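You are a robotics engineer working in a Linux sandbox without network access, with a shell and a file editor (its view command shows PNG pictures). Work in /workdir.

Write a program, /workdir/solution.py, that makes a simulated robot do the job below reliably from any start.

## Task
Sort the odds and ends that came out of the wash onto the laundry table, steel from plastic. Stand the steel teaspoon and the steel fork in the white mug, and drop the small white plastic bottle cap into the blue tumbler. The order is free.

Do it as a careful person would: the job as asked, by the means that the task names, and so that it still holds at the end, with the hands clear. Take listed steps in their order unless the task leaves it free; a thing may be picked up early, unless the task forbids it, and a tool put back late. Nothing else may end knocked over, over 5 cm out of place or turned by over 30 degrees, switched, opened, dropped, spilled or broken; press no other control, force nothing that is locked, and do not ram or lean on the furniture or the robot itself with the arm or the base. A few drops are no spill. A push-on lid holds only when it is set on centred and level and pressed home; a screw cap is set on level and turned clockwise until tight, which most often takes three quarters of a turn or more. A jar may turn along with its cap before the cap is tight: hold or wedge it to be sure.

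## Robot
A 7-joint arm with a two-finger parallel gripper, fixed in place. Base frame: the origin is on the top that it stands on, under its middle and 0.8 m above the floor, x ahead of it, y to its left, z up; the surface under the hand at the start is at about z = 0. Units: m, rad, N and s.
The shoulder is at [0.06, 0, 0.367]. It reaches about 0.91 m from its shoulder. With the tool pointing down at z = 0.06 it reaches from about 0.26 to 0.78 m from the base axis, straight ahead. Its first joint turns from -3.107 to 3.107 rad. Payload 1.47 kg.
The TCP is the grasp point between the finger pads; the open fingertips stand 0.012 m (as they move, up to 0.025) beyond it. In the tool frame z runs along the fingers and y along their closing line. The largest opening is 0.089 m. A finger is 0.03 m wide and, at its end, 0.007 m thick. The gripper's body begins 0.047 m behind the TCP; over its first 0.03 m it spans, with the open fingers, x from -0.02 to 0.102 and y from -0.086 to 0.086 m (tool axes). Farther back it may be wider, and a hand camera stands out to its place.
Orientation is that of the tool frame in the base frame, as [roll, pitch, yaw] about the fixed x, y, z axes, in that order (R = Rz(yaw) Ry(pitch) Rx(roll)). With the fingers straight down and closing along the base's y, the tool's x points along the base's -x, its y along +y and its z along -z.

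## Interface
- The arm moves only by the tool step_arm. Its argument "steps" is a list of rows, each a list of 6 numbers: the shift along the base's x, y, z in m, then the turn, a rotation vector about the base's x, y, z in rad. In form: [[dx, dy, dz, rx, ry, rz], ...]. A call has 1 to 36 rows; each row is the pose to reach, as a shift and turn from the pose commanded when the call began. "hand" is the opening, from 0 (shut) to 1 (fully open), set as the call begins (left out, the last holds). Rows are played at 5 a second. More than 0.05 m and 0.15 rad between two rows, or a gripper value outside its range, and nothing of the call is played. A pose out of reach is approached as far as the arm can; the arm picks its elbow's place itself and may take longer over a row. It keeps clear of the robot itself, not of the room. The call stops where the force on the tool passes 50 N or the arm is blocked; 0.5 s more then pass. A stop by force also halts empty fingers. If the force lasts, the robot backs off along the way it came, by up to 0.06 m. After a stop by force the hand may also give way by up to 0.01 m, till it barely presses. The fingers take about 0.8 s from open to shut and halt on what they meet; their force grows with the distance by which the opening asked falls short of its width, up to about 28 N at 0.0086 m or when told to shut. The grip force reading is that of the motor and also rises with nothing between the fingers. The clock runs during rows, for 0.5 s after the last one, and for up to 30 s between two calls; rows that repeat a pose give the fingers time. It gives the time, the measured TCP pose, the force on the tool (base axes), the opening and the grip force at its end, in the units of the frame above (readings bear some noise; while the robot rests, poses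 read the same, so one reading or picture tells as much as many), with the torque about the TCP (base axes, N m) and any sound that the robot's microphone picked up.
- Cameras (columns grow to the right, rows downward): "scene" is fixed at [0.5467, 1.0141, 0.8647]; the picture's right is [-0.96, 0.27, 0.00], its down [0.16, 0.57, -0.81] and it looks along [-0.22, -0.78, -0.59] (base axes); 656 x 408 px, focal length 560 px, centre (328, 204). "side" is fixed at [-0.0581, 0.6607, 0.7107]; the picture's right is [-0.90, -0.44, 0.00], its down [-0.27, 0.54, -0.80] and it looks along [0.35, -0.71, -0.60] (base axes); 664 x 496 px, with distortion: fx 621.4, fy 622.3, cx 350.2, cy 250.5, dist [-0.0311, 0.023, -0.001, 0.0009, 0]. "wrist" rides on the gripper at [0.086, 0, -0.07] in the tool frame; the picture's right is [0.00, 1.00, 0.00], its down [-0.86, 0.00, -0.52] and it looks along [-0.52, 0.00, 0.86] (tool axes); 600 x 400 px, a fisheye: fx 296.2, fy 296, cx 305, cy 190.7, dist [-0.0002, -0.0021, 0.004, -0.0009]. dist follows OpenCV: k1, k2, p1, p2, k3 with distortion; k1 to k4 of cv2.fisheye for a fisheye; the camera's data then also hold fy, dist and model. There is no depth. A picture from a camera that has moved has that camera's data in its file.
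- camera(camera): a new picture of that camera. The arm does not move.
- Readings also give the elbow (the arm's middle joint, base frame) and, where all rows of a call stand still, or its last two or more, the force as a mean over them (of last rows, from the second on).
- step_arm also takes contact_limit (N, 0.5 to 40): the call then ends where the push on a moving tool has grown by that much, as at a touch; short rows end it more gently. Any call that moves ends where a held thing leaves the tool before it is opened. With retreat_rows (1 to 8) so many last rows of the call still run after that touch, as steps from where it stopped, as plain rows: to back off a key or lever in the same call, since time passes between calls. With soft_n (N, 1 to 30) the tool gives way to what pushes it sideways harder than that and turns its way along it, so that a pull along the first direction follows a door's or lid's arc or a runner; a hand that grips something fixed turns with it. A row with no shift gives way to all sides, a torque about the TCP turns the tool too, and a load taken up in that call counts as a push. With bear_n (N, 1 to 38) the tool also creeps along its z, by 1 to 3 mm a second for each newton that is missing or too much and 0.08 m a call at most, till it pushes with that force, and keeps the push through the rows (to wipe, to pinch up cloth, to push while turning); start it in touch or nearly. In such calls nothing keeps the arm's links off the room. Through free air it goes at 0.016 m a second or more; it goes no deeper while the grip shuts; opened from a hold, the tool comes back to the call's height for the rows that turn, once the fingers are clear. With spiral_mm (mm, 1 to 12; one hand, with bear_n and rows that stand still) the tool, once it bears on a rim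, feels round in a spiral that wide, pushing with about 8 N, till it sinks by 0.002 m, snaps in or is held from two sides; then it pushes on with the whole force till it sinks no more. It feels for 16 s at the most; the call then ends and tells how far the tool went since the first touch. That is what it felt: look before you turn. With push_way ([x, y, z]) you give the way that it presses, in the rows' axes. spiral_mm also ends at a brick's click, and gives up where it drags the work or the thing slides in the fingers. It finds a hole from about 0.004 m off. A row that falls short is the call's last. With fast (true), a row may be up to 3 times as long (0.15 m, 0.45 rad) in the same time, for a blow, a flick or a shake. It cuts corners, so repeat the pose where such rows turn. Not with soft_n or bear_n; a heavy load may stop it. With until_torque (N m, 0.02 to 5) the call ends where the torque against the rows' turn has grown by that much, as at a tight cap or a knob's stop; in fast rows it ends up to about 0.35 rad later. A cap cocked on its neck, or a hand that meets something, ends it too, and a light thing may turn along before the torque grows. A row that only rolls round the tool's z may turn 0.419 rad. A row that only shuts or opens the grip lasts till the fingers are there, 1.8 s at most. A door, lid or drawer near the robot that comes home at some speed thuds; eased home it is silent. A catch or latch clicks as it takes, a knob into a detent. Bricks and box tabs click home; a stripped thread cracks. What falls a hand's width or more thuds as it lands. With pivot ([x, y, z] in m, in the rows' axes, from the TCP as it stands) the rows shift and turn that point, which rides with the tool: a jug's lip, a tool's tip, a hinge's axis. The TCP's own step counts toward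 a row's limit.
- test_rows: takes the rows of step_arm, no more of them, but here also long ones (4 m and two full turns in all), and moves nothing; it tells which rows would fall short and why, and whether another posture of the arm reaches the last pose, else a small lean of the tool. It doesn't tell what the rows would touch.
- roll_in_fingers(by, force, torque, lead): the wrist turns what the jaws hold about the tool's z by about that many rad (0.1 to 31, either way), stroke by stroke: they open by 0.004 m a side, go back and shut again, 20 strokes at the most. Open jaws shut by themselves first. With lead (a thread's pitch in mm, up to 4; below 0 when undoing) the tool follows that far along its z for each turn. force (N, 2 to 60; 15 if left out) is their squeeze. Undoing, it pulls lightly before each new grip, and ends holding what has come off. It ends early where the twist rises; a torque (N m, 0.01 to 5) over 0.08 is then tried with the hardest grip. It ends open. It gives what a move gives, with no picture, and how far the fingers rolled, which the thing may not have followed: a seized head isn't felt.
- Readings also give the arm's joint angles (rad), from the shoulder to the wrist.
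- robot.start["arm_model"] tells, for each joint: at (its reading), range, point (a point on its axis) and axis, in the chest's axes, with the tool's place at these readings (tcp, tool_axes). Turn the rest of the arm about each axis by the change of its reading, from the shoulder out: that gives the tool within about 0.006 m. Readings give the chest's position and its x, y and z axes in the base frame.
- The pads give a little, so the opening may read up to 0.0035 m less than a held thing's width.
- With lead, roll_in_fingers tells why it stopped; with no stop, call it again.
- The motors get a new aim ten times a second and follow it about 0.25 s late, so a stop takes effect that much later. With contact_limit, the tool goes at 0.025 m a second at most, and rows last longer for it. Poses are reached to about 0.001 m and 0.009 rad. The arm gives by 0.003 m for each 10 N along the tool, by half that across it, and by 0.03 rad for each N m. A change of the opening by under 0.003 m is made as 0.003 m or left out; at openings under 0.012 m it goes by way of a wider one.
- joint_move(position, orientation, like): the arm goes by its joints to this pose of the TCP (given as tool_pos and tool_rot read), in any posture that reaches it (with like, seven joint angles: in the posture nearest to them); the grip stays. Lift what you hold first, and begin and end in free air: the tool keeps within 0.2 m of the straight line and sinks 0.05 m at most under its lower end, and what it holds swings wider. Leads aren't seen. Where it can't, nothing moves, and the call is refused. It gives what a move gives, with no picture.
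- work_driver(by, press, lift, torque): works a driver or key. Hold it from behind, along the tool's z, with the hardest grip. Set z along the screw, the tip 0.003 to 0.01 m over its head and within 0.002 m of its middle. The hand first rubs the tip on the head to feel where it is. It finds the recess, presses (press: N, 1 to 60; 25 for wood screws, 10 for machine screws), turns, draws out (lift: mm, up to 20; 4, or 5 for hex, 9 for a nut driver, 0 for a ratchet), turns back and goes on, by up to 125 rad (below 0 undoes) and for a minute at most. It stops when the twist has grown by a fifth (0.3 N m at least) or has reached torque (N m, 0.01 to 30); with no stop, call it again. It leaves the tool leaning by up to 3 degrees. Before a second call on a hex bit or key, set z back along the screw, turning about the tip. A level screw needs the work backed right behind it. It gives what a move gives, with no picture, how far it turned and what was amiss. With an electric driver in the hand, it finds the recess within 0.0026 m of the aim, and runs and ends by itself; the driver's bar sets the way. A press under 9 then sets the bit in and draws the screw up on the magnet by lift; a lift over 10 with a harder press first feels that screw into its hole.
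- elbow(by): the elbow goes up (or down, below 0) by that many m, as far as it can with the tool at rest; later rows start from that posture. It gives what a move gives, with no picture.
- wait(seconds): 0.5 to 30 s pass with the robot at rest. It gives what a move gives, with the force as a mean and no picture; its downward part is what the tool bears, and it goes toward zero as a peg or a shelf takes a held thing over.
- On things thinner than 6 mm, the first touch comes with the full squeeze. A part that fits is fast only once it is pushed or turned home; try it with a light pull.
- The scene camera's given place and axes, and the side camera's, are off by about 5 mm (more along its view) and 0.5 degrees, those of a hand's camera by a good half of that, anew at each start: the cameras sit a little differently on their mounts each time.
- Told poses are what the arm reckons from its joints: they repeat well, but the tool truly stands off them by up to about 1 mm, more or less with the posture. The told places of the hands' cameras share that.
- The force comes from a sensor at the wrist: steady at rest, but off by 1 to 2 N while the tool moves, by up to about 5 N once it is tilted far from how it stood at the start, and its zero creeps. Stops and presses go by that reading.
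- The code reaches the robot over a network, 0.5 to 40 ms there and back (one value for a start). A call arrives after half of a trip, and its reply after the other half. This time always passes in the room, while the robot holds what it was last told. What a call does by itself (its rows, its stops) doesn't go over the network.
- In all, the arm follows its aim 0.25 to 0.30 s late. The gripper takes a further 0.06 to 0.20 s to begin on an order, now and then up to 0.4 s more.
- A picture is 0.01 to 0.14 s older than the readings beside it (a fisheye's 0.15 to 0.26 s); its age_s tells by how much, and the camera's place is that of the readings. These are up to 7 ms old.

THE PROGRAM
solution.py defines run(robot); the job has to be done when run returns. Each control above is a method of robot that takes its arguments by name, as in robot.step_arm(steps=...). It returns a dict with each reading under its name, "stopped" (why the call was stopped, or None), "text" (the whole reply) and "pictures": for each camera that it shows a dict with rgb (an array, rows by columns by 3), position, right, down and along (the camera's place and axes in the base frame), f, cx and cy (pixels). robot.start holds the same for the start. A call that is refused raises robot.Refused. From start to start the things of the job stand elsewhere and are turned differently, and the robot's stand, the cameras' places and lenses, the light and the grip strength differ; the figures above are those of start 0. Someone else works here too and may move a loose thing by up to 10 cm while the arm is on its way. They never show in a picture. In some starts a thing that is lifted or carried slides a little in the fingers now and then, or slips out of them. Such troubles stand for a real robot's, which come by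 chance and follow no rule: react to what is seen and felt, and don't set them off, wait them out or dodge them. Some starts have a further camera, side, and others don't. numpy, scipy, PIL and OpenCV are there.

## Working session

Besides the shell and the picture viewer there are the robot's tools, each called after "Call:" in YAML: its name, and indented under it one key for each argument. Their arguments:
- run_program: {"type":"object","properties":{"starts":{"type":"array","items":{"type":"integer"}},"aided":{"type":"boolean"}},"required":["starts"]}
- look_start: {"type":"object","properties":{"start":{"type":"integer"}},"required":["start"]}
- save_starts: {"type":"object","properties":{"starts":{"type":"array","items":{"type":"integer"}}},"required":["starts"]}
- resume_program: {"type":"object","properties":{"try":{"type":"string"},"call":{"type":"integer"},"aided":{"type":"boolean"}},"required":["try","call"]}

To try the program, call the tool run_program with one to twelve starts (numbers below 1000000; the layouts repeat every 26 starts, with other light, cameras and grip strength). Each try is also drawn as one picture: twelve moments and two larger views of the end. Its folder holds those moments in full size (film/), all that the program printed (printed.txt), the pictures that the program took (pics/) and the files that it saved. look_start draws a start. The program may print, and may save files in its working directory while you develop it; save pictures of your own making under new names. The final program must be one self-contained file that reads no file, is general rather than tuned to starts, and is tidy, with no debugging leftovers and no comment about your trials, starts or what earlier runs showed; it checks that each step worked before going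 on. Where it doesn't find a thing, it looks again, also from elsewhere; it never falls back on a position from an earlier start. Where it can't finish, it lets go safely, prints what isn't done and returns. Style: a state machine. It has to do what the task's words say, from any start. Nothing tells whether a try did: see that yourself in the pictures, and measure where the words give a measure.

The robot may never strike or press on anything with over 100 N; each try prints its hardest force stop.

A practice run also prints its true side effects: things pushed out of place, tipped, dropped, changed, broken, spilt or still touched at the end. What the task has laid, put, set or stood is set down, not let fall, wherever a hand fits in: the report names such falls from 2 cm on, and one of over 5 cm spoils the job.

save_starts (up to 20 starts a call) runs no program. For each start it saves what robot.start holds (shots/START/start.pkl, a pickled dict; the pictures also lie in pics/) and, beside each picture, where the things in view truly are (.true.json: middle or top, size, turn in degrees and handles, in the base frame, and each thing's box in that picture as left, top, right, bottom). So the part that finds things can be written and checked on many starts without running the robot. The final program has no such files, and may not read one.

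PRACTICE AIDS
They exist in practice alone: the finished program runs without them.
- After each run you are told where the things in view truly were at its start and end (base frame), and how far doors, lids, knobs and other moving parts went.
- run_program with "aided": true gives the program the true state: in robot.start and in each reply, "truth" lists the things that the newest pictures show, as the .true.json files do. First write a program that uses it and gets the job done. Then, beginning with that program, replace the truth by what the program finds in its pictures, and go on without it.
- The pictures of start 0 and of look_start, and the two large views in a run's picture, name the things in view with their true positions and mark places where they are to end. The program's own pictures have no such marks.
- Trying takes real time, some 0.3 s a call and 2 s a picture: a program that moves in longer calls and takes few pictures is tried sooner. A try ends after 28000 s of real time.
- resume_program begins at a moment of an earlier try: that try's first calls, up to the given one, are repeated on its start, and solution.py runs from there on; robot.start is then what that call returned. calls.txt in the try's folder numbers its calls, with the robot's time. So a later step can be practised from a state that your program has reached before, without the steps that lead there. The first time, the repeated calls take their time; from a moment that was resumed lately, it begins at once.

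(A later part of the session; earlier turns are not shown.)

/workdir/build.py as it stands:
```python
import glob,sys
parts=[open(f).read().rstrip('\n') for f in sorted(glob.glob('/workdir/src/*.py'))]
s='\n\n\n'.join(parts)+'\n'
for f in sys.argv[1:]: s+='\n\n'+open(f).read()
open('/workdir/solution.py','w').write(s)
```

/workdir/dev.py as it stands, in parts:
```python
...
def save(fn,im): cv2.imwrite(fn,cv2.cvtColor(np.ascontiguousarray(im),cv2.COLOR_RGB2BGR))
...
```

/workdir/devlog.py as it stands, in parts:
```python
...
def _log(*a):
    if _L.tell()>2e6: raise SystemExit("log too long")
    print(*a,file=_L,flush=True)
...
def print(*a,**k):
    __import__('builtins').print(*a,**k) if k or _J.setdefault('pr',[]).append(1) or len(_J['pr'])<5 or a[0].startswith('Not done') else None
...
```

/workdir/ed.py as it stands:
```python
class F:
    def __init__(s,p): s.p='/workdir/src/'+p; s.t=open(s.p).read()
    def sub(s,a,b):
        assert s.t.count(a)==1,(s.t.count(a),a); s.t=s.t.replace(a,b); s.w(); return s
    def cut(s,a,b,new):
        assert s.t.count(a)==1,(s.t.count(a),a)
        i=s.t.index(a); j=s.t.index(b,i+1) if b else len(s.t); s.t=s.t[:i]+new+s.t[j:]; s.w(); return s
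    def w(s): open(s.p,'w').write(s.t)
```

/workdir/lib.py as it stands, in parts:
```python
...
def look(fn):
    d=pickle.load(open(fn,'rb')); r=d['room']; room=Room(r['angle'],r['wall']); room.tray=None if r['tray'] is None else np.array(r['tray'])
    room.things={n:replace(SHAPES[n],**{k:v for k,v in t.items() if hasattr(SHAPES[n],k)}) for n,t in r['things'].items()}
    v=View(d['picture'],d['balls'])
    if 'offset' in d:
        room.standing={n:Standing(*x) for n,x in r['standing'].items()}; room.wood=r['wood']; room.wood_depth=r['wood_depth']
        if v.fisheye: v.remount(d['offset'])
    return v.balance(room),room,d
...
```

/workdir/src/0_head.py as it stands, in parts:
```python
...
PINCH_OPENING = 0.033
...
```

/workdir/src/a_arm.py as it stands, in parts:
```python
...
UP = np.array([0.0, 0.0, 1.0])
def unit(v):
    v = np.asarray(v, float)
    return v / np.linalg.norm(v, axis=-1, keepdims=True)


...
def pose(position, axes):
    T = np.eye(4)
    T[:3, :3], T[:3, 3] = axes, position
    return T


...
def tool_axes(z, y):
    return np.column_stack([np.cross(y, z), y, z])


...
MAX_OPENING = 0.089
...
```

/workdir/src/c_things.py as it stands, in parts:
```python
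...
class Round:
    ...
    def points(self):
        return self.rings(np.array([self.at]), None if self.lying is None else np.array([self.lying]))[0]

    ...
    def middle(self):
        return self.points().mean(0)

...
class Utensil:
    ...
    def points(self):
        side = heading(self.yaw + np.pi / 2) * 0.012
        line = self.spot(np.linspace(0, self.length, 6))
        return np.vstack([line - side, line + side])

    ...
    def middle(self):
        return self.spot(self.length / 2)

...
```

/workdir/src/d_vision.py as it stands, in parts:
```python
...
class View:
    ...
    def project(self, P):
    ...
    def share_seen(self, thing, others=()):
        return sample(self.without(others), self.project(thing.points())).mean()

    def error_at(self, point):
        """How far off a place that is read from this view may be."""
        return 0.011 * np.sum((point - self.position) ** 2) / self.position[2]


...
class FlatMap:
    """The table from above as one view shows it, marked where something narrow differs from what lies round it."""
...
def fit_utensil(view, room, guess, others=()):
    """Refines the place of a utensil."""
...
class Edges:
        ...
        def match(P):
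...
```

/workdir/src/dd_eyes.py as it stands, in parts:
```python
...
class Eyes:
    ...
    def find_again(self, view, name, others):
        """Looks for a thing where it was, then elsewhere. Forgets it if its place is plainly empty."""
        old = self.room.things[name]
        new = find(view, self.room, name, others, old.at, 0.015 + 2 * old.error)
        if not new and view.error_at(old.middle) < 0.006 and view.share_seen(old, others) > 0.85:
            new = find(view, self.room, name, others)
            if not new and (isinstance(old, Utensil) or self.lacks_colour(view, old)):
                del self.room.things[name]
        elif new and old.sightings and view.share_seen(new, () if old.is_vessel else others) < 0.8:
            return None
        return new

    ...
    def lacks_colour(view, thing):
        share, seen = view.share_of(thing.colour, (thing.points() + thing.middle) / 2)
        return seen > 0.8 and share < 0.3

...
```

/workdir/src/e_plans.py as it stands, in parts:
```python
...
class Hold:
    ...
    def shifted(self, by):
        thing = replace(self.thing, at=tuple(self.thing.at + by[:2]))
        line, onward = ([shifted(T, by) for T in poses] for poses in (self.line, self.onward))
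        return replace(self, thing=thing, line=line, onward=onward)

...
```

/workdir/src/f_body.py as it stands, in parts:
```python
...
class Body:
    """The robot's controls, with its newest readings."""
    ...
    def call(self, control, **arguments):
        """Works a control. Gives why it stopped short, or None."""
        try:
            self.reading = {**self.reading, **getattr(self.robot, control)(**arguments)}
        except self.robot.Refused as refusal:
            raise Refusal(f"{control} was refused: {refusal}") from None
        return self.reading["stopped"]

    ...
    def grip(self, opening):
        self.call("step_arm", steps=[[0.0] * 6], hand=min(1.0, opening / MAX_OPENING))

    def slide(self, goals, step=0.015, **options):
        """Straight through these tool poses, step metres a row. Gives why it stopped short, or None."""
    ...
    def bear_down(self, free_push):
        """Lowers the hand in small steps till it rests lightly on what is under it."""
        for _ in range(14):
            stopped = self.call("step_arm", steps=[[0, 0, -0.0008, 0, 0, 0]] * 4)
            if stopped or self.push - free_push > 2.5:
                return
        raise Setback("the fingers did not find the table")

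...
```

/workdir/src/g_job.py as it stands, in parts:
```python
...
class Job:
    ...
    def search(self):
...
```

View /workdir/pics/a.png

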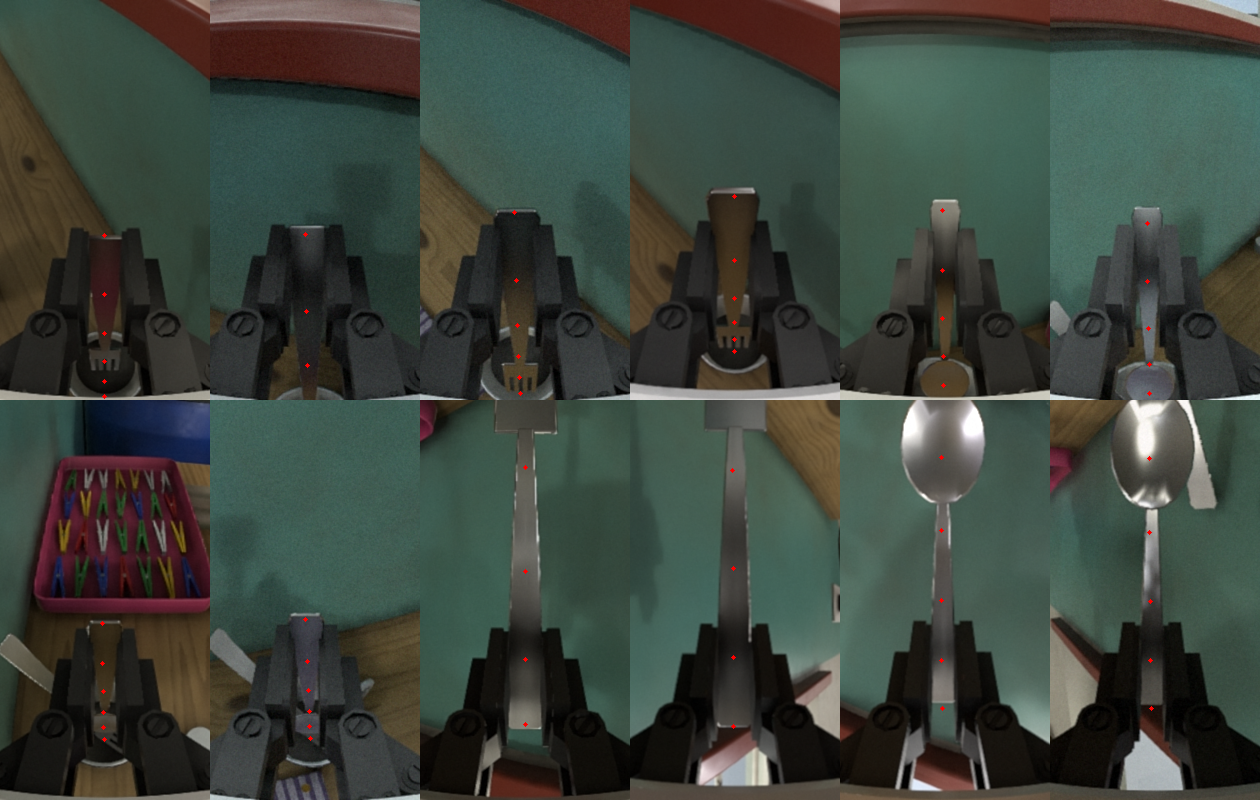

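```bash
cd /workdir; cat > t52.py <<'E'
import glob,re,sys
for fn in sorted(sum((glob.glob(f'runs/{r}*/log.txt') for r in sys.argv[1:]),[])):
    out=[]; cur=None; st=None
    for l in open(fn):
        if l.startswith('STATE'):
            st=l.split()[1]; nm=l.split()[2]
            if st=='deliver' and cur and nm!='cap': out.append(f'{nm[0]}{cur[0]}:{cur[1]}->{cur[2]}')
        m=re.search(r'HOLD pitch (\S+) .*shift=(\w+)',l)
        if m: cur=[m[1],None,None]
        m=re.search(r'off=\[([^\]]*)\]',l)
        if m and cur and st in('seat','carry'):
            x=[float(v) for v in m[1].split()]; s=f'({x[0]:.0f},{x[2]:.0f})'; cur[1]=cur[1] or s; cur[2]=s
        if l.startswith('SETBACK'): out.append('!'+' '.join(l.split()[1:3])[:14]+('/lost' if 'left the tool' in l or 'slipped' in l else ''))
    print(fn[5:18],' '.join(out))
E
python t52.py 044 045 046_start2019 046_start2023 046_start2026 047
```

```text
044_start2014 !fork grasp/lost f0A:(-0,0)->(1,13) !teaspoon grasp !teaspoon set_d/lost t0A:(0,4)->(-1,6)
044_start2017 f0A:(-0,3)->(-1,3) !teaspoon grasp/lost t0A:(1,5)->(-1,8)
045_start2014 f0B:(-1,2)->(-2,6) t0A:(1,1)->(0,2)
045_start2017 !fork grasp f0A:(1,1)->(-0,0) !teaspoon grasp t0A:(1,1)->(1,2)
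046_start2019 f0A:(1,2)->(2,2) t0B:(0,-1)->(2,-1)
046_start2023 !cap grasp f0B:(-1,2)->(-0,1) t0A:(2,0)->(3,2)
046_start2026 !cap carry/lost f0A:(-1,0)->(2,-0) !teaspoon shift/lost !teaspoon seat/lost t0A:(-1,0)->(0,1)
047_start2020 !cap grasp f0B:(-10,25)->(-9,28) !fork deliver f0B:(-1,0)->(-1,1) t0A:(1,-0)->(1,1)
047_start2021 !cap grasp f0A:(-1,2)->(-1,1) t0A:(-1,-1)->(-2,-2)
047_start2022 !fork grasp f0A:(1,2)->(0,2) t0B:(-0,-2)->(-1,-2)
047_start2024 !fork shift !fork set_down/lost !fork shift/lost f0A:(-0,1)->(1,2) !teaspoon shift t0A:(-0,-0)->(0,-0)
047_start2025 !cap grasp f0A:(0,2)->(0,1) t0A:(-1,-1)->(-1,-1)
047_start2027 f0A:(2,2)->(1,2) t0B:(0,-0)->(1,0)
```

Call:
run_program:
  starts: [2005,2028,2029,2030,2032,2033]
  aided: true

```text
start 2005: the program ran to its end; ended at 324 s after 205 calls; force stops 0; side effects: tumbler was pushed out of place; picture: runs/048_start2005/film.png
truly, at the start (base frame, m): teaspoon middle [0.225, 0.286, 0.002], turned 49.0 degrees; fork middle [0.328, 0.494, 0.002], turned -107.0 degrees; bottle cap middle [0.18, 0.115, 0.008], turned -172.0 degrees; plastic tumbler middle [0.059, 0.315, 0.032], turned 172.0 degrees; pillowcase middle [0.088, 0.653, 0.009], its own corners [[0.229, 0.49, 0.009], [0.232, 0.788, 0.015], [-0.034, 0.805, 0.009], [-0.038, 0.506, 0.011]], 100% lying open
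truly, at the end (base frame, m): teaspoon middle [0.384, 0.313, 0.061], turned 154.0 degrees; mug top [0.381, 0.315, 0.004], turned -92.0 degrees; fork middle [0.406, 0.314, 0.087], turned -178.0 degrees; bottle cap middle [0.057, 0.281, 0.012], turned -112.0 degrees; plastic tumbler middle [0.054, 0.284, 0.053], turned -58.0 degrees; enamel mug middle [0.38, 0.3, 0.043], turned -92.0 degrees
truly, parts that move: peg jaw turns from 0 (shut) to 18 (open) degrees: -0 at the start, -0 to -0 on the way, -0 at the end; peg jaw turns from 0 (shut) to 18 (open) degrees: -0 at the start, -0 to -0 on the way, -0 at the end; peg jaw turns from 0 (shut) to 18 (open) degrees: -0 at the start, -0 to -0 on the way, -0 at the end; peg jaw turns from 0 (shut) to 18 (open) degrees: -0 at the start, -0 to -0 on the way, -0 at the end; peg jaw turns from 0 (shut) to 18 (open) degrees: -0 at the start, -0 to -0 on the way, -0 at the end; peg jaw turns from 0 (shut) to 18 (open) degrees: -0 at the start, -0 to -0 on the way, -0 at the end; peg jaw turns from 0 (shut) to 18 (open) degrees: -0 at the start, -0 to -0 on the way, -0 at the end; peg jaw turns from 0 (shut) to 18 (open) degrees: -0 at the start, -0 to -0 on the way, -0 at the end
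The cap is in the tumbler.
The fork is in the mug.
The teaspoon is in the mug.

start 2028: the program ran to its end; ended at 399 s after 241 calls; force stops 0; side effects: none; picture: runs/048_start2028/film.png
truly, at the start (base frame, m): teaspoon middle [0.202, 0.006, 0.002], turned 31.0 degrees; mug top [0.567, 0.085, 0.004], turned 3.0 degrees; fork middle [0.26, 0.148, 0.002], turned -70.0 degrees; bottle cap middle [0.38, -0.122, 0.008], turned 15.0 degrees; plastic tumbler middle [0.295, 0.268, 0.053], turned 46.0 degrees; enamel mug middle [0.582, 0.085, 0.043], turned 3.0 degrees
truly, at the end (base frame, m): teaspoon middle [0.559, 0.093, 0.068], turned 104.0 degrees; mug top [0.567, 0.085, 0.004], turned 3.0 degrees; fork middle [0.593, 0.085, 0.077], turned -177.0 degrees; bottle cap middle [0.291, 0.257, 0.023], turned 4.0 degrees; plastic tumbler middle [0.294, 0.269, 0.053], turned 46.0 degrees; enamel mug middle [0.582, 0.085, 0.043], turned 3.0 degrees; peg jaw middle [0.157, -0.151, 0.009], turned to -0.0 degrees (shut 0.0, open 18.0); clothes peg middle [0.163, -0.157, 0.009], turned -132.0 degrees; clothes peg middle [0.178, -0.173, 0.009], turned 48.0 degrees; peg jaw middle [0.185, -0.179, 0.009], turned to -0.0 degrees (shut 0.0, open 18.0); clothes peg middle [0.2, -0.195, 0.009], turned 48.0 degrees
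truly, parts that move: peg jaw turns from 0 (shut) to 18 (open) degrees: -0 at the start, -0 to -0 on the way, -0 at the end; peg jaw turns from 0 (shut) to 18 (open) degrees: -0 at the start, -0 to -0 on the way, -0 at the end; peg jaw turns from 0 (shut) to 18 (open) degrees: -0 at the start, -0 to -0 on the way, -0 at the end; peg jaw turns from 0 (shut) to 18 (open) degrees: -0 at the start, -0 to -0 on the way, -0 at the end; peg jaw turns from 0 (shut) to 18 (open) degrees: -0 at the start, -0 to -0 on the way, -0 at the end; peg jaw turns from 0 (shut) to 18 (open) degrees: -0 at the start, -0 to -0 on the way, -0 at the end; peg jaw turns from 0 (shut) to 18 (open) degrees: -0 at the start, -0 to -0 on the way, -0 at the end; peg jaw turns from 0 (shut) to 18 (open) degrees: -0 at the start, -0 to -0 on the way, -0 at the end
cap, grasp: the hand did not arrive: stopped in row 10: the held thing left the tool; the commanded pose is now the measured one
cap, carry: the arm did not arrive: the held thing left the tool; the commanded pose is now the measured one
teaspoon, shift: it slipped out of the fingers
The cap is in the tumbler.

start 2029: the program ran to its end; ended at 475 s after 282 calls; force stops 0; side effects: none; picture: runs/048_start2029/film.png
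truly, at the start (base frame, m): teaspoon middle [0.388, -0.06, 0.002], turned 69.0 degrees; mug top [0.54, -0.022, 0.004], turned 68.0 degrees; fork middle [0.2, 0.122, 0.002], turned 127.0 degrees; bottle cap middle [0.21, -0.025, 0.008], turned -139.0 degrees; plastic tumbler middle [0.305, 0.137, 0.053], turned -89.0 degrees; pillowcase middle [0.524, 0.399, 0.009], its own corners [[0.508, 0.184, 0.009], [0.722, 0.393, 0.015], [0.545, 0.593, 0.009], [0.331, 0.385, 0.011]], 100% lying open
truly, at the end (base frame, m): teaspoon middle [0.556, -0.027, 0.06], turned -163.0 degrees; mug top [0.54, -0.022, 0.004], turned 68.0 degrees; fork middle [0.555, -0.027, 0.09], turned 158.0 degrees; plastic tumbler middle [0.305, 0.137, 0.053], turned -89.0 degrees; enamel mug middle [0.545, -0.008, 0.043], turned 68.0 degrees; peg jaw middle [0.15, -0.214, 0.009], turned to -0.0 degrees (shut 0.0, open 18.0); clothes peg middle [0.165, -0.23, 0.009], turned 48.0 degrees; clothes peg middle [0.143, -0.208, 0.009], turned 48.0 degrees; peg jaw middle [0.171, -0.236, 0.009], turned to -0.0 degrees (shut 0.0, open 18.0); peg jaw middle [0.187, -0.253, 0.009], turned to -0.0 degrees (shut 0.0, open 18.0); clothes peg middle [0.194, -0.259, 0.009], turned -131.0 degrees; clothes peg middle [0.208, -0.274, 0.009], turned 49.0 degrees; peg jaw middle [0.215, -0.28, 0.009], turned to -0.0 degrees (shut 0.0, open 18.0); clothes peg middle [0.231, -0.296, 0.009], turned 42.0 degrees; peg jaw middle [0.237, -0.302, 0.009], turned to -0.0 degrees (shut 0.0, open 18.0); peg jaw middle [0.253, -0.318, 0.009], turned to -0.0 degrees (shut 0.0, open 18.0)
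truly, parts that move: peg jaw turns from 0 (shut) to 18 (open) degrees: -0 at the start, -0 to -0 on the way, -0 at the end; peg jaw turns from 0 (shut) to 18 (open) degrees: -0 at the start, -0 to -0 on the way, -0 at the end; peg jaw turns from 0 (shut) to 18 (open) degrees: -0 at the start, -0 to -0 on the way, -0 at the end; peg jaw turns from 0 (shut) to 18 (open) degrees: -0 at the start, -0 to -0 on the way, -0 at the end; peg jaw turns from 0 (shut) to 18 (open) degrees: -0 at the start, -0 to -0 on the way, -0 at the end; peg jaw turns from 0 (shut) to 18 (open) degrees: -0 at the start, -0 to -0 on the way, -0 at the end; peg jaw turns from 0 (shut) to 18 (open) degrees: -0 at the start, -0 to -0 on the way, -0 at the end; peg jaw turns from 0 (shut) to 18 (open) degrees: -0 at the start, -0 to -0 on the way, -0 at the end
cap, grasp: the hand did not arrive: stopped in row 10: the held thing left the tool; the commanded pose is now the measured one
fork, approach: it has been moved
fork, approach: it has been moved
fork, approach: it has been moved

start 2030: the program ran to its end; ended at 270 s after 181 calls; force stops 0; side effects: none; picture: runs/048_start2030/film.png
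truly, at the start (base frame, m): teaspoon middle [0.323, -0.124, 0.002], turned -164.0 degrees; mug top [0.424, 0.042, 0.004], turned 145.0 degrees; fork middle [0.248, 0.006, 0.002], turned -109.0 degrees; bottle cap middle [0.394, -0.197, 0.008], turned -80.0 degrees; plastic tumbler middle [0.174, 0.118, 0.053], turned -119.0 degrees; peg jaw middle [0.121, -0.187, 0.009], turned to -0.0 degrees (shut 0.0, open 18.0); clothes peg middle [0.128, -0.193, 0.009], turned -132.0 degrees; clothes peg middle [0.143, -0.208, 0.009], turned 48.0 degrees; peg jaw middle [0.15, -0.214, 0.009], turned to -0.0 degrees (shut 0.0, open 18.0); clothes peg middle [0.165, -0.23, 0.009], turned 48.0 degrees; enamel mug middle [0.411, 0.05, 0.043], turned 145.0 degrees; peg jaw middle [0.171, -0.236, 0.009], turned to -0.0 degrees (shut 0.0, open 18.0); peg jaw middle [0.187, -0.253, 0.009], turned to -0.0 degrees (shut 0.0, open 18.0); clothes peg middle [0.062, -0.245, 0.009], turned 46.0 degrees; clothes peg middle [0.194, -0.258, 0.009], turned -131.0 degrees; peg jaw middle [0.069, -0.251, 0.009], turned to -0.0 degrees (shut 0.0, open 18.0)
truly, at the end (base frame, m): teaspoon middle [0.427, 0.048, 0.058], turned -119.0 degrees; mug top [0.424, 0.042, 0.004], turned 145.0 degrees; fork middle [0.436, 0.067, 0.079], turned -120.0 degrees; bottle cap middle [0.168, 0.12, 0.012], turned -33.0 degrees; plastic tumbler middle [0.174, 0.118, 0.053], turned -119.0 degrees; enamel mug middle [0.411, 0.05, 0.043], turned 145.0 degrees
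truly, parts that move: peg jaw turns from 0 (shut) to 18 (open) degrees: -0 at the start, -0 to -0 on the way, -0 at the end; peg jaw turns from 0 (shut) to 18 (open) degrees: -0 at the start, -0 to -0 on the way, -0 at the end; peg jaw turns from 0 (shut) to 18 (open) degrees: -0 at the start, -0 to -0 on the way, -0 at the end; peg jaw turns from 0 (shut) to 18 (open) degrees: -0 at the start, -0 to -0 on the way, -0 at the end; peg jaw turns from 0 (shut) to 18 (open) degrees: -0 at the start, -0 to -0 on the way, -0 at the end; peg jaw turns from 0 (shut) to 18 (open) degrees: -0 at the start, -0 to -0 on the way, -0 at the end; peg jaw turns from 0 (shut) to 18 (open) degrees: -0 at the start, -0 to -0 on the way, -0 at the end; peg jaw turns from 0 (shut) to 18 (open) degrees: -0 at the start, -0 to -0 on the way, -0 at the end
The cap is in the tumbler.
The fork is in the mug.
The teaspoon is in the mug.

start 2032: the program ran to its end; ended at 420 s after 268 calls; force stops 1, the hardest at 92 N; side effects: none; picture: runs/048_start2032/film.png
truly, at the start (base frame, m): teaspoon middle [0.251, -0.016, 0.002], turned 49.0 degrees; mug top [0.631, 0.093, 0.004], turned 46.0 degrees; fork middle [0.518, -0.023, 0.002], turned -128.0 degrees; bottle cap middle [0.293, -0.125, 0.008], turned -178.0 degrees; plastic tumbler middle [0.237, 0.129, 0.053], turned 101.0 degrees; laundry window casement middle [0.447, -0.329, 0.692], turned to 0.0 degrees (shut 0.0, open 70.0); clothes peg middle [0.26, -0.324, 0.009], turned -132.0 degrees; peg jaw middle [0.253, -0.318, 0.009], turned to -0.0 degrees (shut 0.0, open 18.0); peg jaw middle [0.237, -0.302, 0.009], turned to -0.0 degrees (shut 0.0, open 18.0); clothes peg middle [0.231, -0.296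, 0.009], turned 42.0 degrees; peg jaw middle [0.215, -0.28, 0.009], turned to -0.0 degrees (shut 0.0, open 18.0); clothes peg middle [0.208, -0.274, 0.009], turned 49.0 degrees; clothes peg middle [0.194, -0.259, 0.009], turned -131.0 degrees; peg jaw middle [0.2, -0.382, 0.009], turned to -0.0 degrees (shut 0.0, open 18.0); clothes peg middle [0.194, -0.377, 0.009], turned 49.0 degrees; peg jaw middle [0.187, -0.253, 0.009], turned to -0.0 degrees (shut 0.0, open 18.0)
truly, at the end (base frame, m): teaspoon middle [0.632, 0.092, 0.063], turned 124.0 degrees; mug top [0.631, 0.092, 0.004], turned 48.0 degrees; fork middle [0.658, 0.087, 0.079], turned -177.0 degrees; bottle cap middle [0.237, 0.121, 0.012], turned -151.0 degrees; plastic tumbler middle [0.237, 0.129, 0.053], turned 101.0 degrees; enamel mug middle [0.641, 0.103, 0.043], turned 48.0 degrees
truly, parts that move: laundry window casement turns from 0 (shut) to 70 (open) degrees: 0 at the start, 0 to 0 on the way, 0 at the end; peg jaw turns from 0 (shut) to 18 (open) degrees: -0 at the start, -0 to -0 on the way, -0 at the end; peg jaw turns from 0 (shut) to 18 (open) degrees: -0 at the start, -0 to -0 on the way, -0 at the end; peg jaw turns from 0 (shut) to 18 (open) degrees: -0 at the start, -0 to -0 on the way, -0 at the end; peg jaw turns from 0 (shut) to 18 (open) degrees: -0 at the start, -0 to -0 on the way, -0 at the end; peg jaw turns from 0 (shut) to 18 (open) degrees: -0 at the start, -0 to -0 on the way, -0 at the end; peg jaw turns from 0 (shut) to 18 (open) degrees: -0 at the start, -0 to -0 on the way, -0 at the end; peg jaw turns from 0 (shut) to 18 (open) degrees: -0 at the start, -0 to -0 on the way, -0 at the end
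cap, grasp: the jaws shut to 0.0281 m, not to 0.0340 m
fork, grasp: it has been moved
teaspoon, seat: the hand did not arrive: stopped in row 31: the held thing left the tool; the commanded pose is now the measured one
The cap is in the tumbler.

start 2033: the program ran to its end; ended at 400 s after 247 calls; force stops 0; side effects: none; picture: runs/048_start2033/film.png
truly, at the start (base frame, m): teaspoon middle [0.107, -0.213, 0.002], turned -143.0 degrees; mug top [0.281, -0.376, 0.004], turned 96.0 degrees; fork middle [0.324, -0.213, 0.002], turned -125.0 degrees; bottle cap middle [0.229, -0.242, 0.008], turned 134.0 degrees; plastic tumbler middle [0.244, -0.003, 0.053], turned -97.0 degrees; pillowcase middle [0.653, -0.088, 0.009], its own corners [[0.49, -0.229, 0.009], [0.788, -0.232, 0.015], [0.805, 0.034, 0.009], [0.506, 0.038, 0.011]], 100% lying open
truly, at the end (base frame, m): teaspoon middle [0.284, -0.386, 0.057], turned 84.0 degrees; mug top [0.281, -0.377, 0.004], turned 97.0 degrees; fork middle [0.262, -0.4, 0.08], turned 39.0 degrees; plastic tumbler middle [0.244, -0.003, 0.053], turned -97.0 degrees; enamel mug middle [0.279, -0.363, 0.043], turned 97.0 degrees
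truly, parts that move: peg jaw turns from 0 (shut) to 18 (open) degrees: -0 at the start, -0 to -0 on the way, -0 at the end; peg jaw turns from 0 (shut) to 18 (open) degrees: -0 at the start, -0 to -0 on the way, -0 at the end; peg jaw turns from 0 (shut) to 18 (open) degrees: -0 at the start, -0 to -0 on the way, -0 at the end; peg jaw turns from 0 (shut) to 18 (open) degrees: -0 at the start, -0 to -0 on the way, -0 at the end; peg jaw turns from 0 (shut) to 18 (open) degrees: -0 at the start, -0 to -0 on the way, -0 at the end; peg jaw turns from 0 (shut) to 18 (open) degrees: -0 at the start, -0 to -0 on the way, -0 at the end; peg jaw turns from 0 (shut) to 18 (open) degrees: -0 at the start, -0 to -0 on the way, -0 at the end; peg jaw turns from 0 (shut) to 18 (open) degrees: -0 at the start, -0 to -0 on the way, -0 at the end
fork, grasp: it has been moved
teaspoon, deliver: it got stuck on its way into the mug
The cap is in the tumbler.
The fork is in the mug.
```

```bash
cd /workdir; grep -n -i "force" runs/048_start2032/log.txt | grep -v "as much" | cut -c1-300; n=$(grep -n -i "force" runs/048_start2032/log.txt | grep -v "as much" | head -1 | cut -d: -f1); sed -n "$((n-14)),$((n+7))p" runs/048_start2032/log.txt | grep -v camera | cut -c1-190
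```

```text
230:  180 step_arm 0.0 cl= t=280.4 p=[ 0.2451 -0.0231  0.0283] f=[0.8 0.6 0.1] m=[-0.1   0.11  0.01] w=0.0101 g=22.2  stopped in row 1: the force on the tool passed its limit at 92 N (the readings are from af  stops so far: 1, the hardest at 92 N
STATE approach teaspoon [543s]
  169 step_arm 0.3707865168539326 cl= t=257.5 p=[0.2786 0.0293 0.1549] f=[0.5 0.7 0.1] m=[-0.1   0.08  0.  ] w=0.0331 g=0.1   
  170 joint_move  cl= t=265.4 p=[ 0.2456 -0.0247  0.1462] f=[0.3 0.5 0.3] m=[-0.07  0.06  0.01] w=0.0331 g=0.1 dq=0.01  
   OBS tumb 1.00 e=3 d=1.6 | mug 0.97 e=3 d=0.9 ears4 | *teas 0.90 e=3 d=1.3 dy=-0 0.5s [ 2.2  1.6 -1.2 -7.4 -0.8 -0.5] wall 0.446 -45.2 tray 0.012 0.242
   HOLD pitch -15A w=0.0120 shift=True spine=[ 0.0473  0.      0.0394 -0.0782  0.      0.0058]
STATE grasp teaspoon [565s]
  173 step_arm  cl=3.5 t=272.2 p=[ 0.2448 -0.0241  0.0349] f=[0.2 0.5 0.1] m=[-0.07  0.03  0.02] w=0.0331 g=0.1   
  174 step_arm  cl=2.5 t=273.7 p=[ 0.2463 -0.0241  0.0291] f=[0.5 0.5 0. ] m=[-0.08  0.08  0.  ] w=0.0331 g=0.0   
  175 step_arm  cl= t=275.1 p=[ 0.2451 -0.0235  0.0281] f=[ 0.3  0.4 -0.1] m=[-0.06  0.07  0.01] w=0.0331 g=0.0   
  176 step_arm  cl= t=276.4 p=[ 0.2454 -0.0234  0.0277] f=[1.3 0.3 2.4] m=[-0.03  0.09  0.  ] w=0.0328 g=0.1   
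  177 step_arm  cl= t=277.8 p=[ 0.2454 -0.0234  0.0276] f=[1.1 0.4 3.8] m=[-0.03  0.12  0.01] w=0.0331 g=0.1   
   NOTE lies True
  180 step_arm 0.0 cl= t=280.4 p=[ 0.2451 -0.0231  0.0283] f=[0.8 0.6 0.1] m=[-0.1   0.11  0.01] w=0.0101 g=22.2  stopped in row 1: the force on the tool passed its limit at 92 N (the readin
STATE shift teaspoon [586s]
  181 step_arm  cl= t=281.3 p=[ 0.2451 -0.0233  0.0387] f=[0.2 0.7 0. ] m=[-0.09  0.04  0.01] w=0.0101 g=22.2    off=[ 0.4 -0.3 -0.1] stops so far: 1, the hardest at 92 N
  182 step_arm  cl=6 t=286.5 p=[ 0.3611 -0.0406  0.0398] f=[ 0.5  0.8 -0.3] m=[-0.14  0.09  0.01] w=0.0101 g=22.1    off=[ 0.4 -0.2  0.1] stops so far: 1, the hardest at 92 N
  183 step_arm  cl=2.5 t=288.8 p=[ 0.3613 -0.0403  0.0281] f=[0.4 0.7 0.5] m=[-0.09  0.07  0.01] w=0.0101 g=21.7  TOUCH  off=[ 0.7 -0.2 -0.6] stops so far: 1, the hardest at 92 N
  184 step_arm 0.3707865168539326 cl= t=290.4 p=[ 0.3612 -0.0405  0.028 ] f=[0.3 0.7 0.1] m=[-0.1   0.05  0.01] w=0.0328 g=0.0    off=[ 0.3 -0.1  0.2] stops so far: 1, the hardest at 92 N
  186 step_arm  cl= t=293.9 p=[ 0.3596 -0.0406  0.1465] f=[ 0.2  0.3 -0.1] m=[-0.06  0.05  0.01] w=0.0328 g=0.0    stops so far: 1, the hardest at 92 N
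STATE choose teaspoon [614s]
```

```bash
cd /workdir; grep -E "SETBACK|MOVED|HOLD|OBS" runs/048_start2029/log.txt | grep -B3 "SETBACK fork approach" | sed -E 's/\*?(tumb|mug|teas) [^|]*\|?//g' | cut -c1-130 | head -24; grep -c "SETBACK" runs/048_start2029/log.txt; grep "NOTE standing" runs/048_start2029/log.txt | tail -3
```

```text
   OBS    *fork 0.90 e=4 d=1.7 dy=0 0.9s [-0.3 -0.9  4.8  0.8  2.6 -0.1] wall 0.448 -45.0 tray 0.012 0.195
   OBS    *fork 0.89 e=3 d=1.9 dy=-0 1.9s [-0.2 -0.9  5.   0.8  2.2 -0.2] wall 0.448 -45.0 tray 0.012 0.195
   OBS   
SETBACK fork approach it has been moved
--
   OBS    fork 0.89 e=4 d=2.6 dy=-0 0.9s [-0.2 -1.   5.1  0.6  2.3  0.1] wall 0.446 -45.2 tray 0.013 0.195
   OBS    *fork 0.89 e=3 d=2.6 dy=-0 0.9s [-0.2 -1.   5.2  0.7  2.3 -0. ] wall 0.446 -45.2 tray 0.013 0.195
   OBS   
SETBACK fork approach it has been moved
--
   OBS    fork 0.88 e=4 d=2.3 dy=0 1.0s [-0.2 -1.1  5.3  0.5  2.4  0.2] wall 0.446 -45.2 tray 0.014 0.195
   OBS    *fork 0.90 e=3 d=1.8 dy=-0 1.0s [-0.3 -1.   5.2  0.7  2.5  0.1] wall 0.446 -45.2 tray 0.015 0.195
   OBS   
SETBACK fork approach it has been moved
--
   OBS    fork 0.90 e=4 d=2.5 dy=0 0.9s [-0.2 -1.1  5.3  0.5  2.3  0.2] wall 0.448 -45.0 tray 0.016 0.195
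   OBS    *fork 0.88 e=3 d=2.3 dy=-0 0.9s [-0.2 -1.1  5.4  0.5  2.3  0.1] wall 0.448 -45.0 tray 0.016 0.195
   OBS   
SETBACK fork approach it has been moved
6
   NOTE standing spoon 0.47 lean 36 true lean 35 z 0.059 d=[ 0.1719 -0.6628 -0.1247]
   NOTE standing spoon 0.30 lean 34 true lean 33 z 0.06 d=[-0.1508  0.9226 -0.1228]
   NOTE standing fork 0.31 lean 24 true lean 24 z 0.09 d=[ 2.2378 -1.6351  0.6773]
```

```bash
cd /workdir; cat > t53.py <<'E'
import glob,re,numpy as np
from collections import Counter
rows=[]
for fn in sorted(glob.glob('runs/0[2-9]*/log.txt')):
    cur=None
    for l in open(fn,errors='ignore'):
        if l.startswith('STATE approach'): nm=l.split()[2]
        m=re.search(r'HOLD pitch (\S+)[AB] .*spine=\[([^\]]*)\]',l)
        if m:
            s=np.array(m[2].split(),float).reshape(2,3); u=(s[1]-s[0]); u/=np.linalg.norm(u)
            front=max((np.array([x,0,0.025])-s[0])@u for x in(-0.015,0.015)); cur=(nm,int(m[1]),round(((0.1285 if nm=='fork' else 0.09)-front)*1000))
        if cur and re.match(r'\s+\d+ step_arm 0.0 ',l):
            rows.append((*cur,'STOP' if 'passed its limit' in l else '',fn[5:18])); cur=None
print(len(rows)); print([r for r in rows if r[3]]); print(sorted((r[:4] for r in rows if r[2]<10),key=lambda r:r[2]))
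print(Counter(r[1] for r in rows))
E
python t53.py; grep -B3 "SETBACK fork approach" runs/048_start2029/log.txt | grep "camera" | awk '{print $1}' | head -4 | tr '\n' ' '; n=$(grep -B3 "SETBACK fork approach" runs/048_start2029/log.txt | grep "camera" | awk '{print $1}' | head -1); cat > t54.py <<E
from lib import *
v,room,d=look('runs/048_start2029/look_%03d.pkl'%$n); f=room.things['fork']; im=(v.rgb*(0.6+0.4*v.open[...,None])).astype(np.uint8)
for p in v.project(f.points()): cv2.circle(im,tuple(p.round().astype(int).tolist()),2,(255,0,0),-1)
others=[room.things[n] for n in('tumbler','mug')]
g=fit_utensil(v,room,f,others); print(g.score,v.share_seen(f,others),v.error_at(f.middle))
m=(f.middle@room.axes.T)[:2]; fl=FlatMap(v,room,others,m-0.14,m+0.14,0.001)
save('pics/a.png',np.hstack([im,cv2.resize((np.dstack([fl.odd,fl.odd,0.4*fl.valid])*255).astype(np.uint8),(400,400))]))
E
python t54.py
```

```text
225
[('teaspoon', -15, 20, 'STOP', '044_start2014'), ('teaspoon', -15, 26, 'STOP', '048_start2032')]
[('fork', 30, -6, ''), ('teaspoon', 15, -3, ''), ('fork', 15, -3, ''), ('fork', 15, -3, ''), ('teaspoon', 15, -3, ''), ('teaspoon', 0, -1, ''), ('teaspoon', 0, -1, ''), ('teaspoon', 0, -1, ''), ('teaspoon', 0, -1, ''), ('fork', 0, -1, ''), ('teaspoon', 0, -1, ''), ('teaspoon', 0, 5, ''), ('fork', 0, 5, ''), ('teaspoon', 0, 5, ''), ('fork', 0, 5, ''), ('fork', 0, 5, ''), ('teaspoon', 0, 5, ''), ('fork', 0, 5, ''), ('teaspoon', 45, 5, ''), ('teaspoon', 0, 5, ''), ('teaspoon', 0, 5, ''), ('teaspoon', 0, 5, '')]
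Counter({0: 122, 10: 20, -15: 19, 20: 16, -10: 13, -30: 13, 30: 10, 15: 4, 60: 3, -45: 2, 40: 2, 45: 1})
81 96 111 127 0.7078134417533875 1.0 0.005124185768834671
```

View /workdir/pics/a.png

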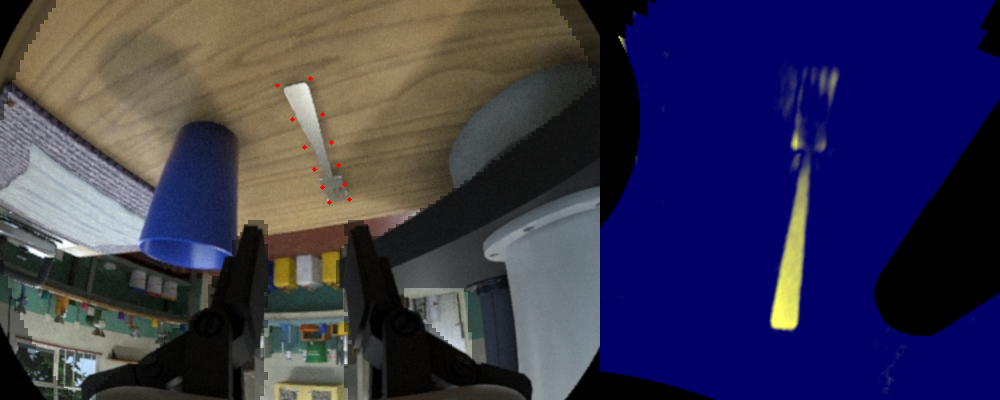

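```bash
cd /workdir; cat > e.py <<'E'
from ed import F
f=F('dd_eyes.py')
f.sub("""            if not new and (isinstance(old, Utensil) or self.lacks_colour(view, old)):
""","""            if not new and (fit_utensil(view, self.room, old, others).score < 0.55 if isinstance(old, Utensil)
                            else self.lacks_colour(view, old)):
""")
E
python e.py; cat > probe5.py <<'E'
def run(robot):
    b=Body(robot); T0=b.tool; rng=np.random.default_rng(1); side=T0[:3,1]
    def close(widths,lim):
        out=[]
        for w in widths:
            s=b.call('step_arm',steps=[[0,0,-0.00004*(i+1),0,0,0] for i in range(6)],hand=w/MAX_OPENING,contact_limit=lim)
            out.append(f"{b.width*1000:.1f}/{b.push:.1f}{'' if not s else '*' if 'as much' in s else '!'+s[:70]}")
        return ' '.join(out)
    def trial(T,widths,lim,tag):
        b.grip(PINCH_OPENING); b.slide([shifted(b.tool,0.003*UP)]); b.slide([shifted(T,0.002*UP+side*rng.uniform(-0.002,0.002))]); b.bear_down(0.2)
        _log('NOTE',tag,lim,f'{b.push:.1f} |',close(widths,lim))
    steps=(0.018,0.015,0.012,0.0)
    _log('NOTE first',close(steps,8))
    for lim in (8,8,8,15,15,15): trial(T0,steps,lim,'tilt steps')
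    b.grip(PINCH_OPENING); b.slide([shifted(b.tool,0.01*UP)])
    U=pose(T0[:3,3]*(1,1,0)+0.0255*UP,tool_axes(-UP,unit(side*(1,1,0)))); b.slide([shifted(U,0.01*UP)]); b.slide([shifted(U,0.002*UP)])
    for lim in (8,8,8,15,15,15,25,25):
        trial(U,steps,lim,'upright steps'); trial(U,(0.0,),lim,'upright once')
    b.grip(PINCH_OPENING); b.slide([shifted(b.tool,0.05*UP)])
E
python build.py devlog.py probe5.py
```

```text
(no output)
```

Call:
resume_program:
  try: "048_start2032"
  call: 179
  aided: true

```text
start 2032: the program ran to its end; ended at 612 s after 241 calls; force stops 0; side effects: none; picture: runs/049_start2032/film.png
truly, at the start (base frame, m): teaspoon middle [0.251, -0.016, 0.002], turned 49.0 degrees; mug top [0.631, 0.093, 0.004], turned 46.0 degrees; fork middle [0.518, -0.023, 0.002], turned -128.0 degrees; bottle cap middle [0.293, -0.125, 0.008], turned -178.0 degrees; plastic tumbler middle [0.237, 0.129, 0.053], turned 101.0 degrees; laundry window casement middle [0.447, -0.329, 0.692], turned to 0.0 degrees (shut 0.0, open 70.0); clothes peg middle [0.26, -0.324, 0.009], turned -132.0 degrees; peg jaw middle [0.253, -0.318, 0.009], turned to -0.0 degrees (shut 0.0, open 18.0); peg jaw middle [0.237, -0.302, 0.009], turned to -0.0 degrees (shut 0.0, open 18.0); clothes peg middle [0.231, -0.296, 0.009], turned 42.0 degrees; peg jaw middle [0.215, -0.28, 0.009], turned to -0.0 degrees (shut 0.0, open 18.0); clothes peg middle [0.208, -0.274, 0.009], turned 49.0 degrees; clothes peg middle [0.194, -0.259, 0.009], turned -131.0 degrees; peg jaw middle [0.2, -0.382, 0.009], turned to -0.0 degrees (shut 0.0, open 18.0); clothes peg middle [0.194, -0.377, 0.009], turned 49.0 degrees; peg jaw middle [0.187, -0.253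, 0.009], turned to -0.0 degrees (shut 0.0, open 18.0)
truly, at the end (base frame, m): teaspoon middle [0.253, -0.017, 0.002], turned 49.0 degrees; mug top [0.631, 0.093, 0.004], turned 47.0 degrees; fork middle [0.657, 0.092, 0.077], turned 178.0 degrees; bottle cap middle [0.237, 0.121, 0.012], turned -151.0 degrees; plastic tumbler middle [0.237, 0.129, 0.053], turned 101.0 degrees; peg jaw middle [0.121, -0.187, 0.009], turned to -0.0 degrees (shut 0.0, open 18.0); clothes peg middle [0.128, -0.193, 0.009], turned -132.0 degrees; clothes peg middle [0.143, -0.208, 0.009], turned 48.0 degrees; peg jaw middle [0.15, -0.214, 0.009], turned to -0.0 degrees (shut 0.0, open 18.0); clothes peg middle [0.165, -0.23, 0.009], turned 48.0 degrees; peg jaw middle [0.171, -0.236, 0.009], turned to -0.0 degrees (shut 0.0, open 18.0); peg jaw middle [0.187, -0.253, 0.009], turned to -0.0 degrees (shut 0.0, open 18.0); clothes peg middle [0.194, -0.259, 0.009], turned -131.0 degrees; clothes peg middle [0.208, -0.274, 0.009], turned 49.0 degrees; peg jaw middle [0.215, -0.28, 0.009], turned to -0.0 degrees (shut 0.0, open 18.0); clothes peg middle [0.231, -0.296, 0.009], turned 42.0 degrees
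truly, parts that move: laundry window casement turns from 0 (shut) to 70 (open) degrees: 0 at the start, 0 to 0 on the way, 0 at the end; peg jaw turns from 0 (shut) to 18 (open) degrees: -0 at the start, -0 to -0 on the way, -0 at the end; peg jaw turns from 0 (shut) to 18 (open) degrees: -0 at the start, -0 to -0 on the way, -0 at the end; peg jaw turns from 0 (shut) to 18 (open) degrees: -0 at the start, -0 to -0 on the way, -0 at the end; peg jaw turns from 0 (shut) to 18 (open) degrees: -0 at the start, -0 to -0 on the way, -0 at the end; peg jaw turns from 0 (shut) to 18 (open) degrees: -0 at the start, -0 to -0 on the way, -0 at the end; peg jaw turns from 0 (shut) to 18 (open) degrees: -0 at the start, -0 to -0 on the way, -0 at the end; peg jaw turns from 0 (shut) to 18 (open) degrees: -0 at the start, -0 to -0 on the way, -0 at the end
```

```bash
cd /workdir; grep -h "^NOTE" runs/049*/log.txt | cut -c1-160
```

```text
NOTE first 17.6/0.2* 14.4/0.3 11.5/0.3 10.1/4.9
NOTE tilt steps 8 3.3 | 18.0/0.3* 14.8/0.2 12.1/0.1 10.1/0.0
NOTE tilt steps 8 6.7 | 18.0/2.6* 14.8/1.3* 11.5/0.1 10.1/0.3
NOTE tilt steps 8 4.0 | 17.6/21.7* 14.4/0.1 12.4/0.0 10.1/4.2
NOTE tilt steps 15 3.7 | 17.6/0.0* 14.8/0.1 12.4/0.0 10.1/6.1
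NOTE tilt steps 15 5.9 | 18.0/-0.1* 15.1/0.2 12.1/-0.1 10.1/4.0
NOTE tilt steps 15 3.5 | 18.0/0.3* 14.8/0.4 12.1/0.2 10.1/4.1
NOTE upright steps 8 3.9 | 18.0/-0.1* 15.1/-0.1 12.1/-0.2 10.1/3.8
NOTE upright once 8 3.8 | 10.1/1.0*
NOTE upright steps 8 3.9 | 18.0/1.1* 14.4/-0.1 10.1/-0.4* 10.1/-0.1
NOTE upright once 8 3.8 | 10.1/-0.1*
NOTE upright steps 8 2.8 | 17.6/0.7* 14.8/-0.1 11.5/-0.2 10.1/4.1
NOTE upright once 8 3.5 | 10.1/-0.3*
NOTE upright steps 15 3.3 | 19.3/5.1 14.4/8.1 10.1/0.7* 10.1/-0.3
NOTE upright once 15 4.3 | 10.1/-0.1*
NOTE upright steps 15 4.0 | 18.4/8.5 14.4/2.0* 11.5/0.1 10.1/0.0
NOTE upright once 15 4.0 | 10.1/0.3*
NOTE upright steps 15 3.2 | 18.0/5.1 14.0/4.8 12.1/4.2 10.1/7.3
NOTE upright once 15 4.3 | 10.1/-0.2*
NOTE upright steps 25 3.6 | 18.0/6.3 14.8/7.6 10.1/9.6 10.1/8.0
NOTE upright once 25 3.7 | 10.1/7.6
NOTE upright steps 25 4.0 | 18.7/8.4 15.7/7.2 10.1/9.2 10.1/6.6
NOTE upright once 25 3.5 | 10.1/7.8
```

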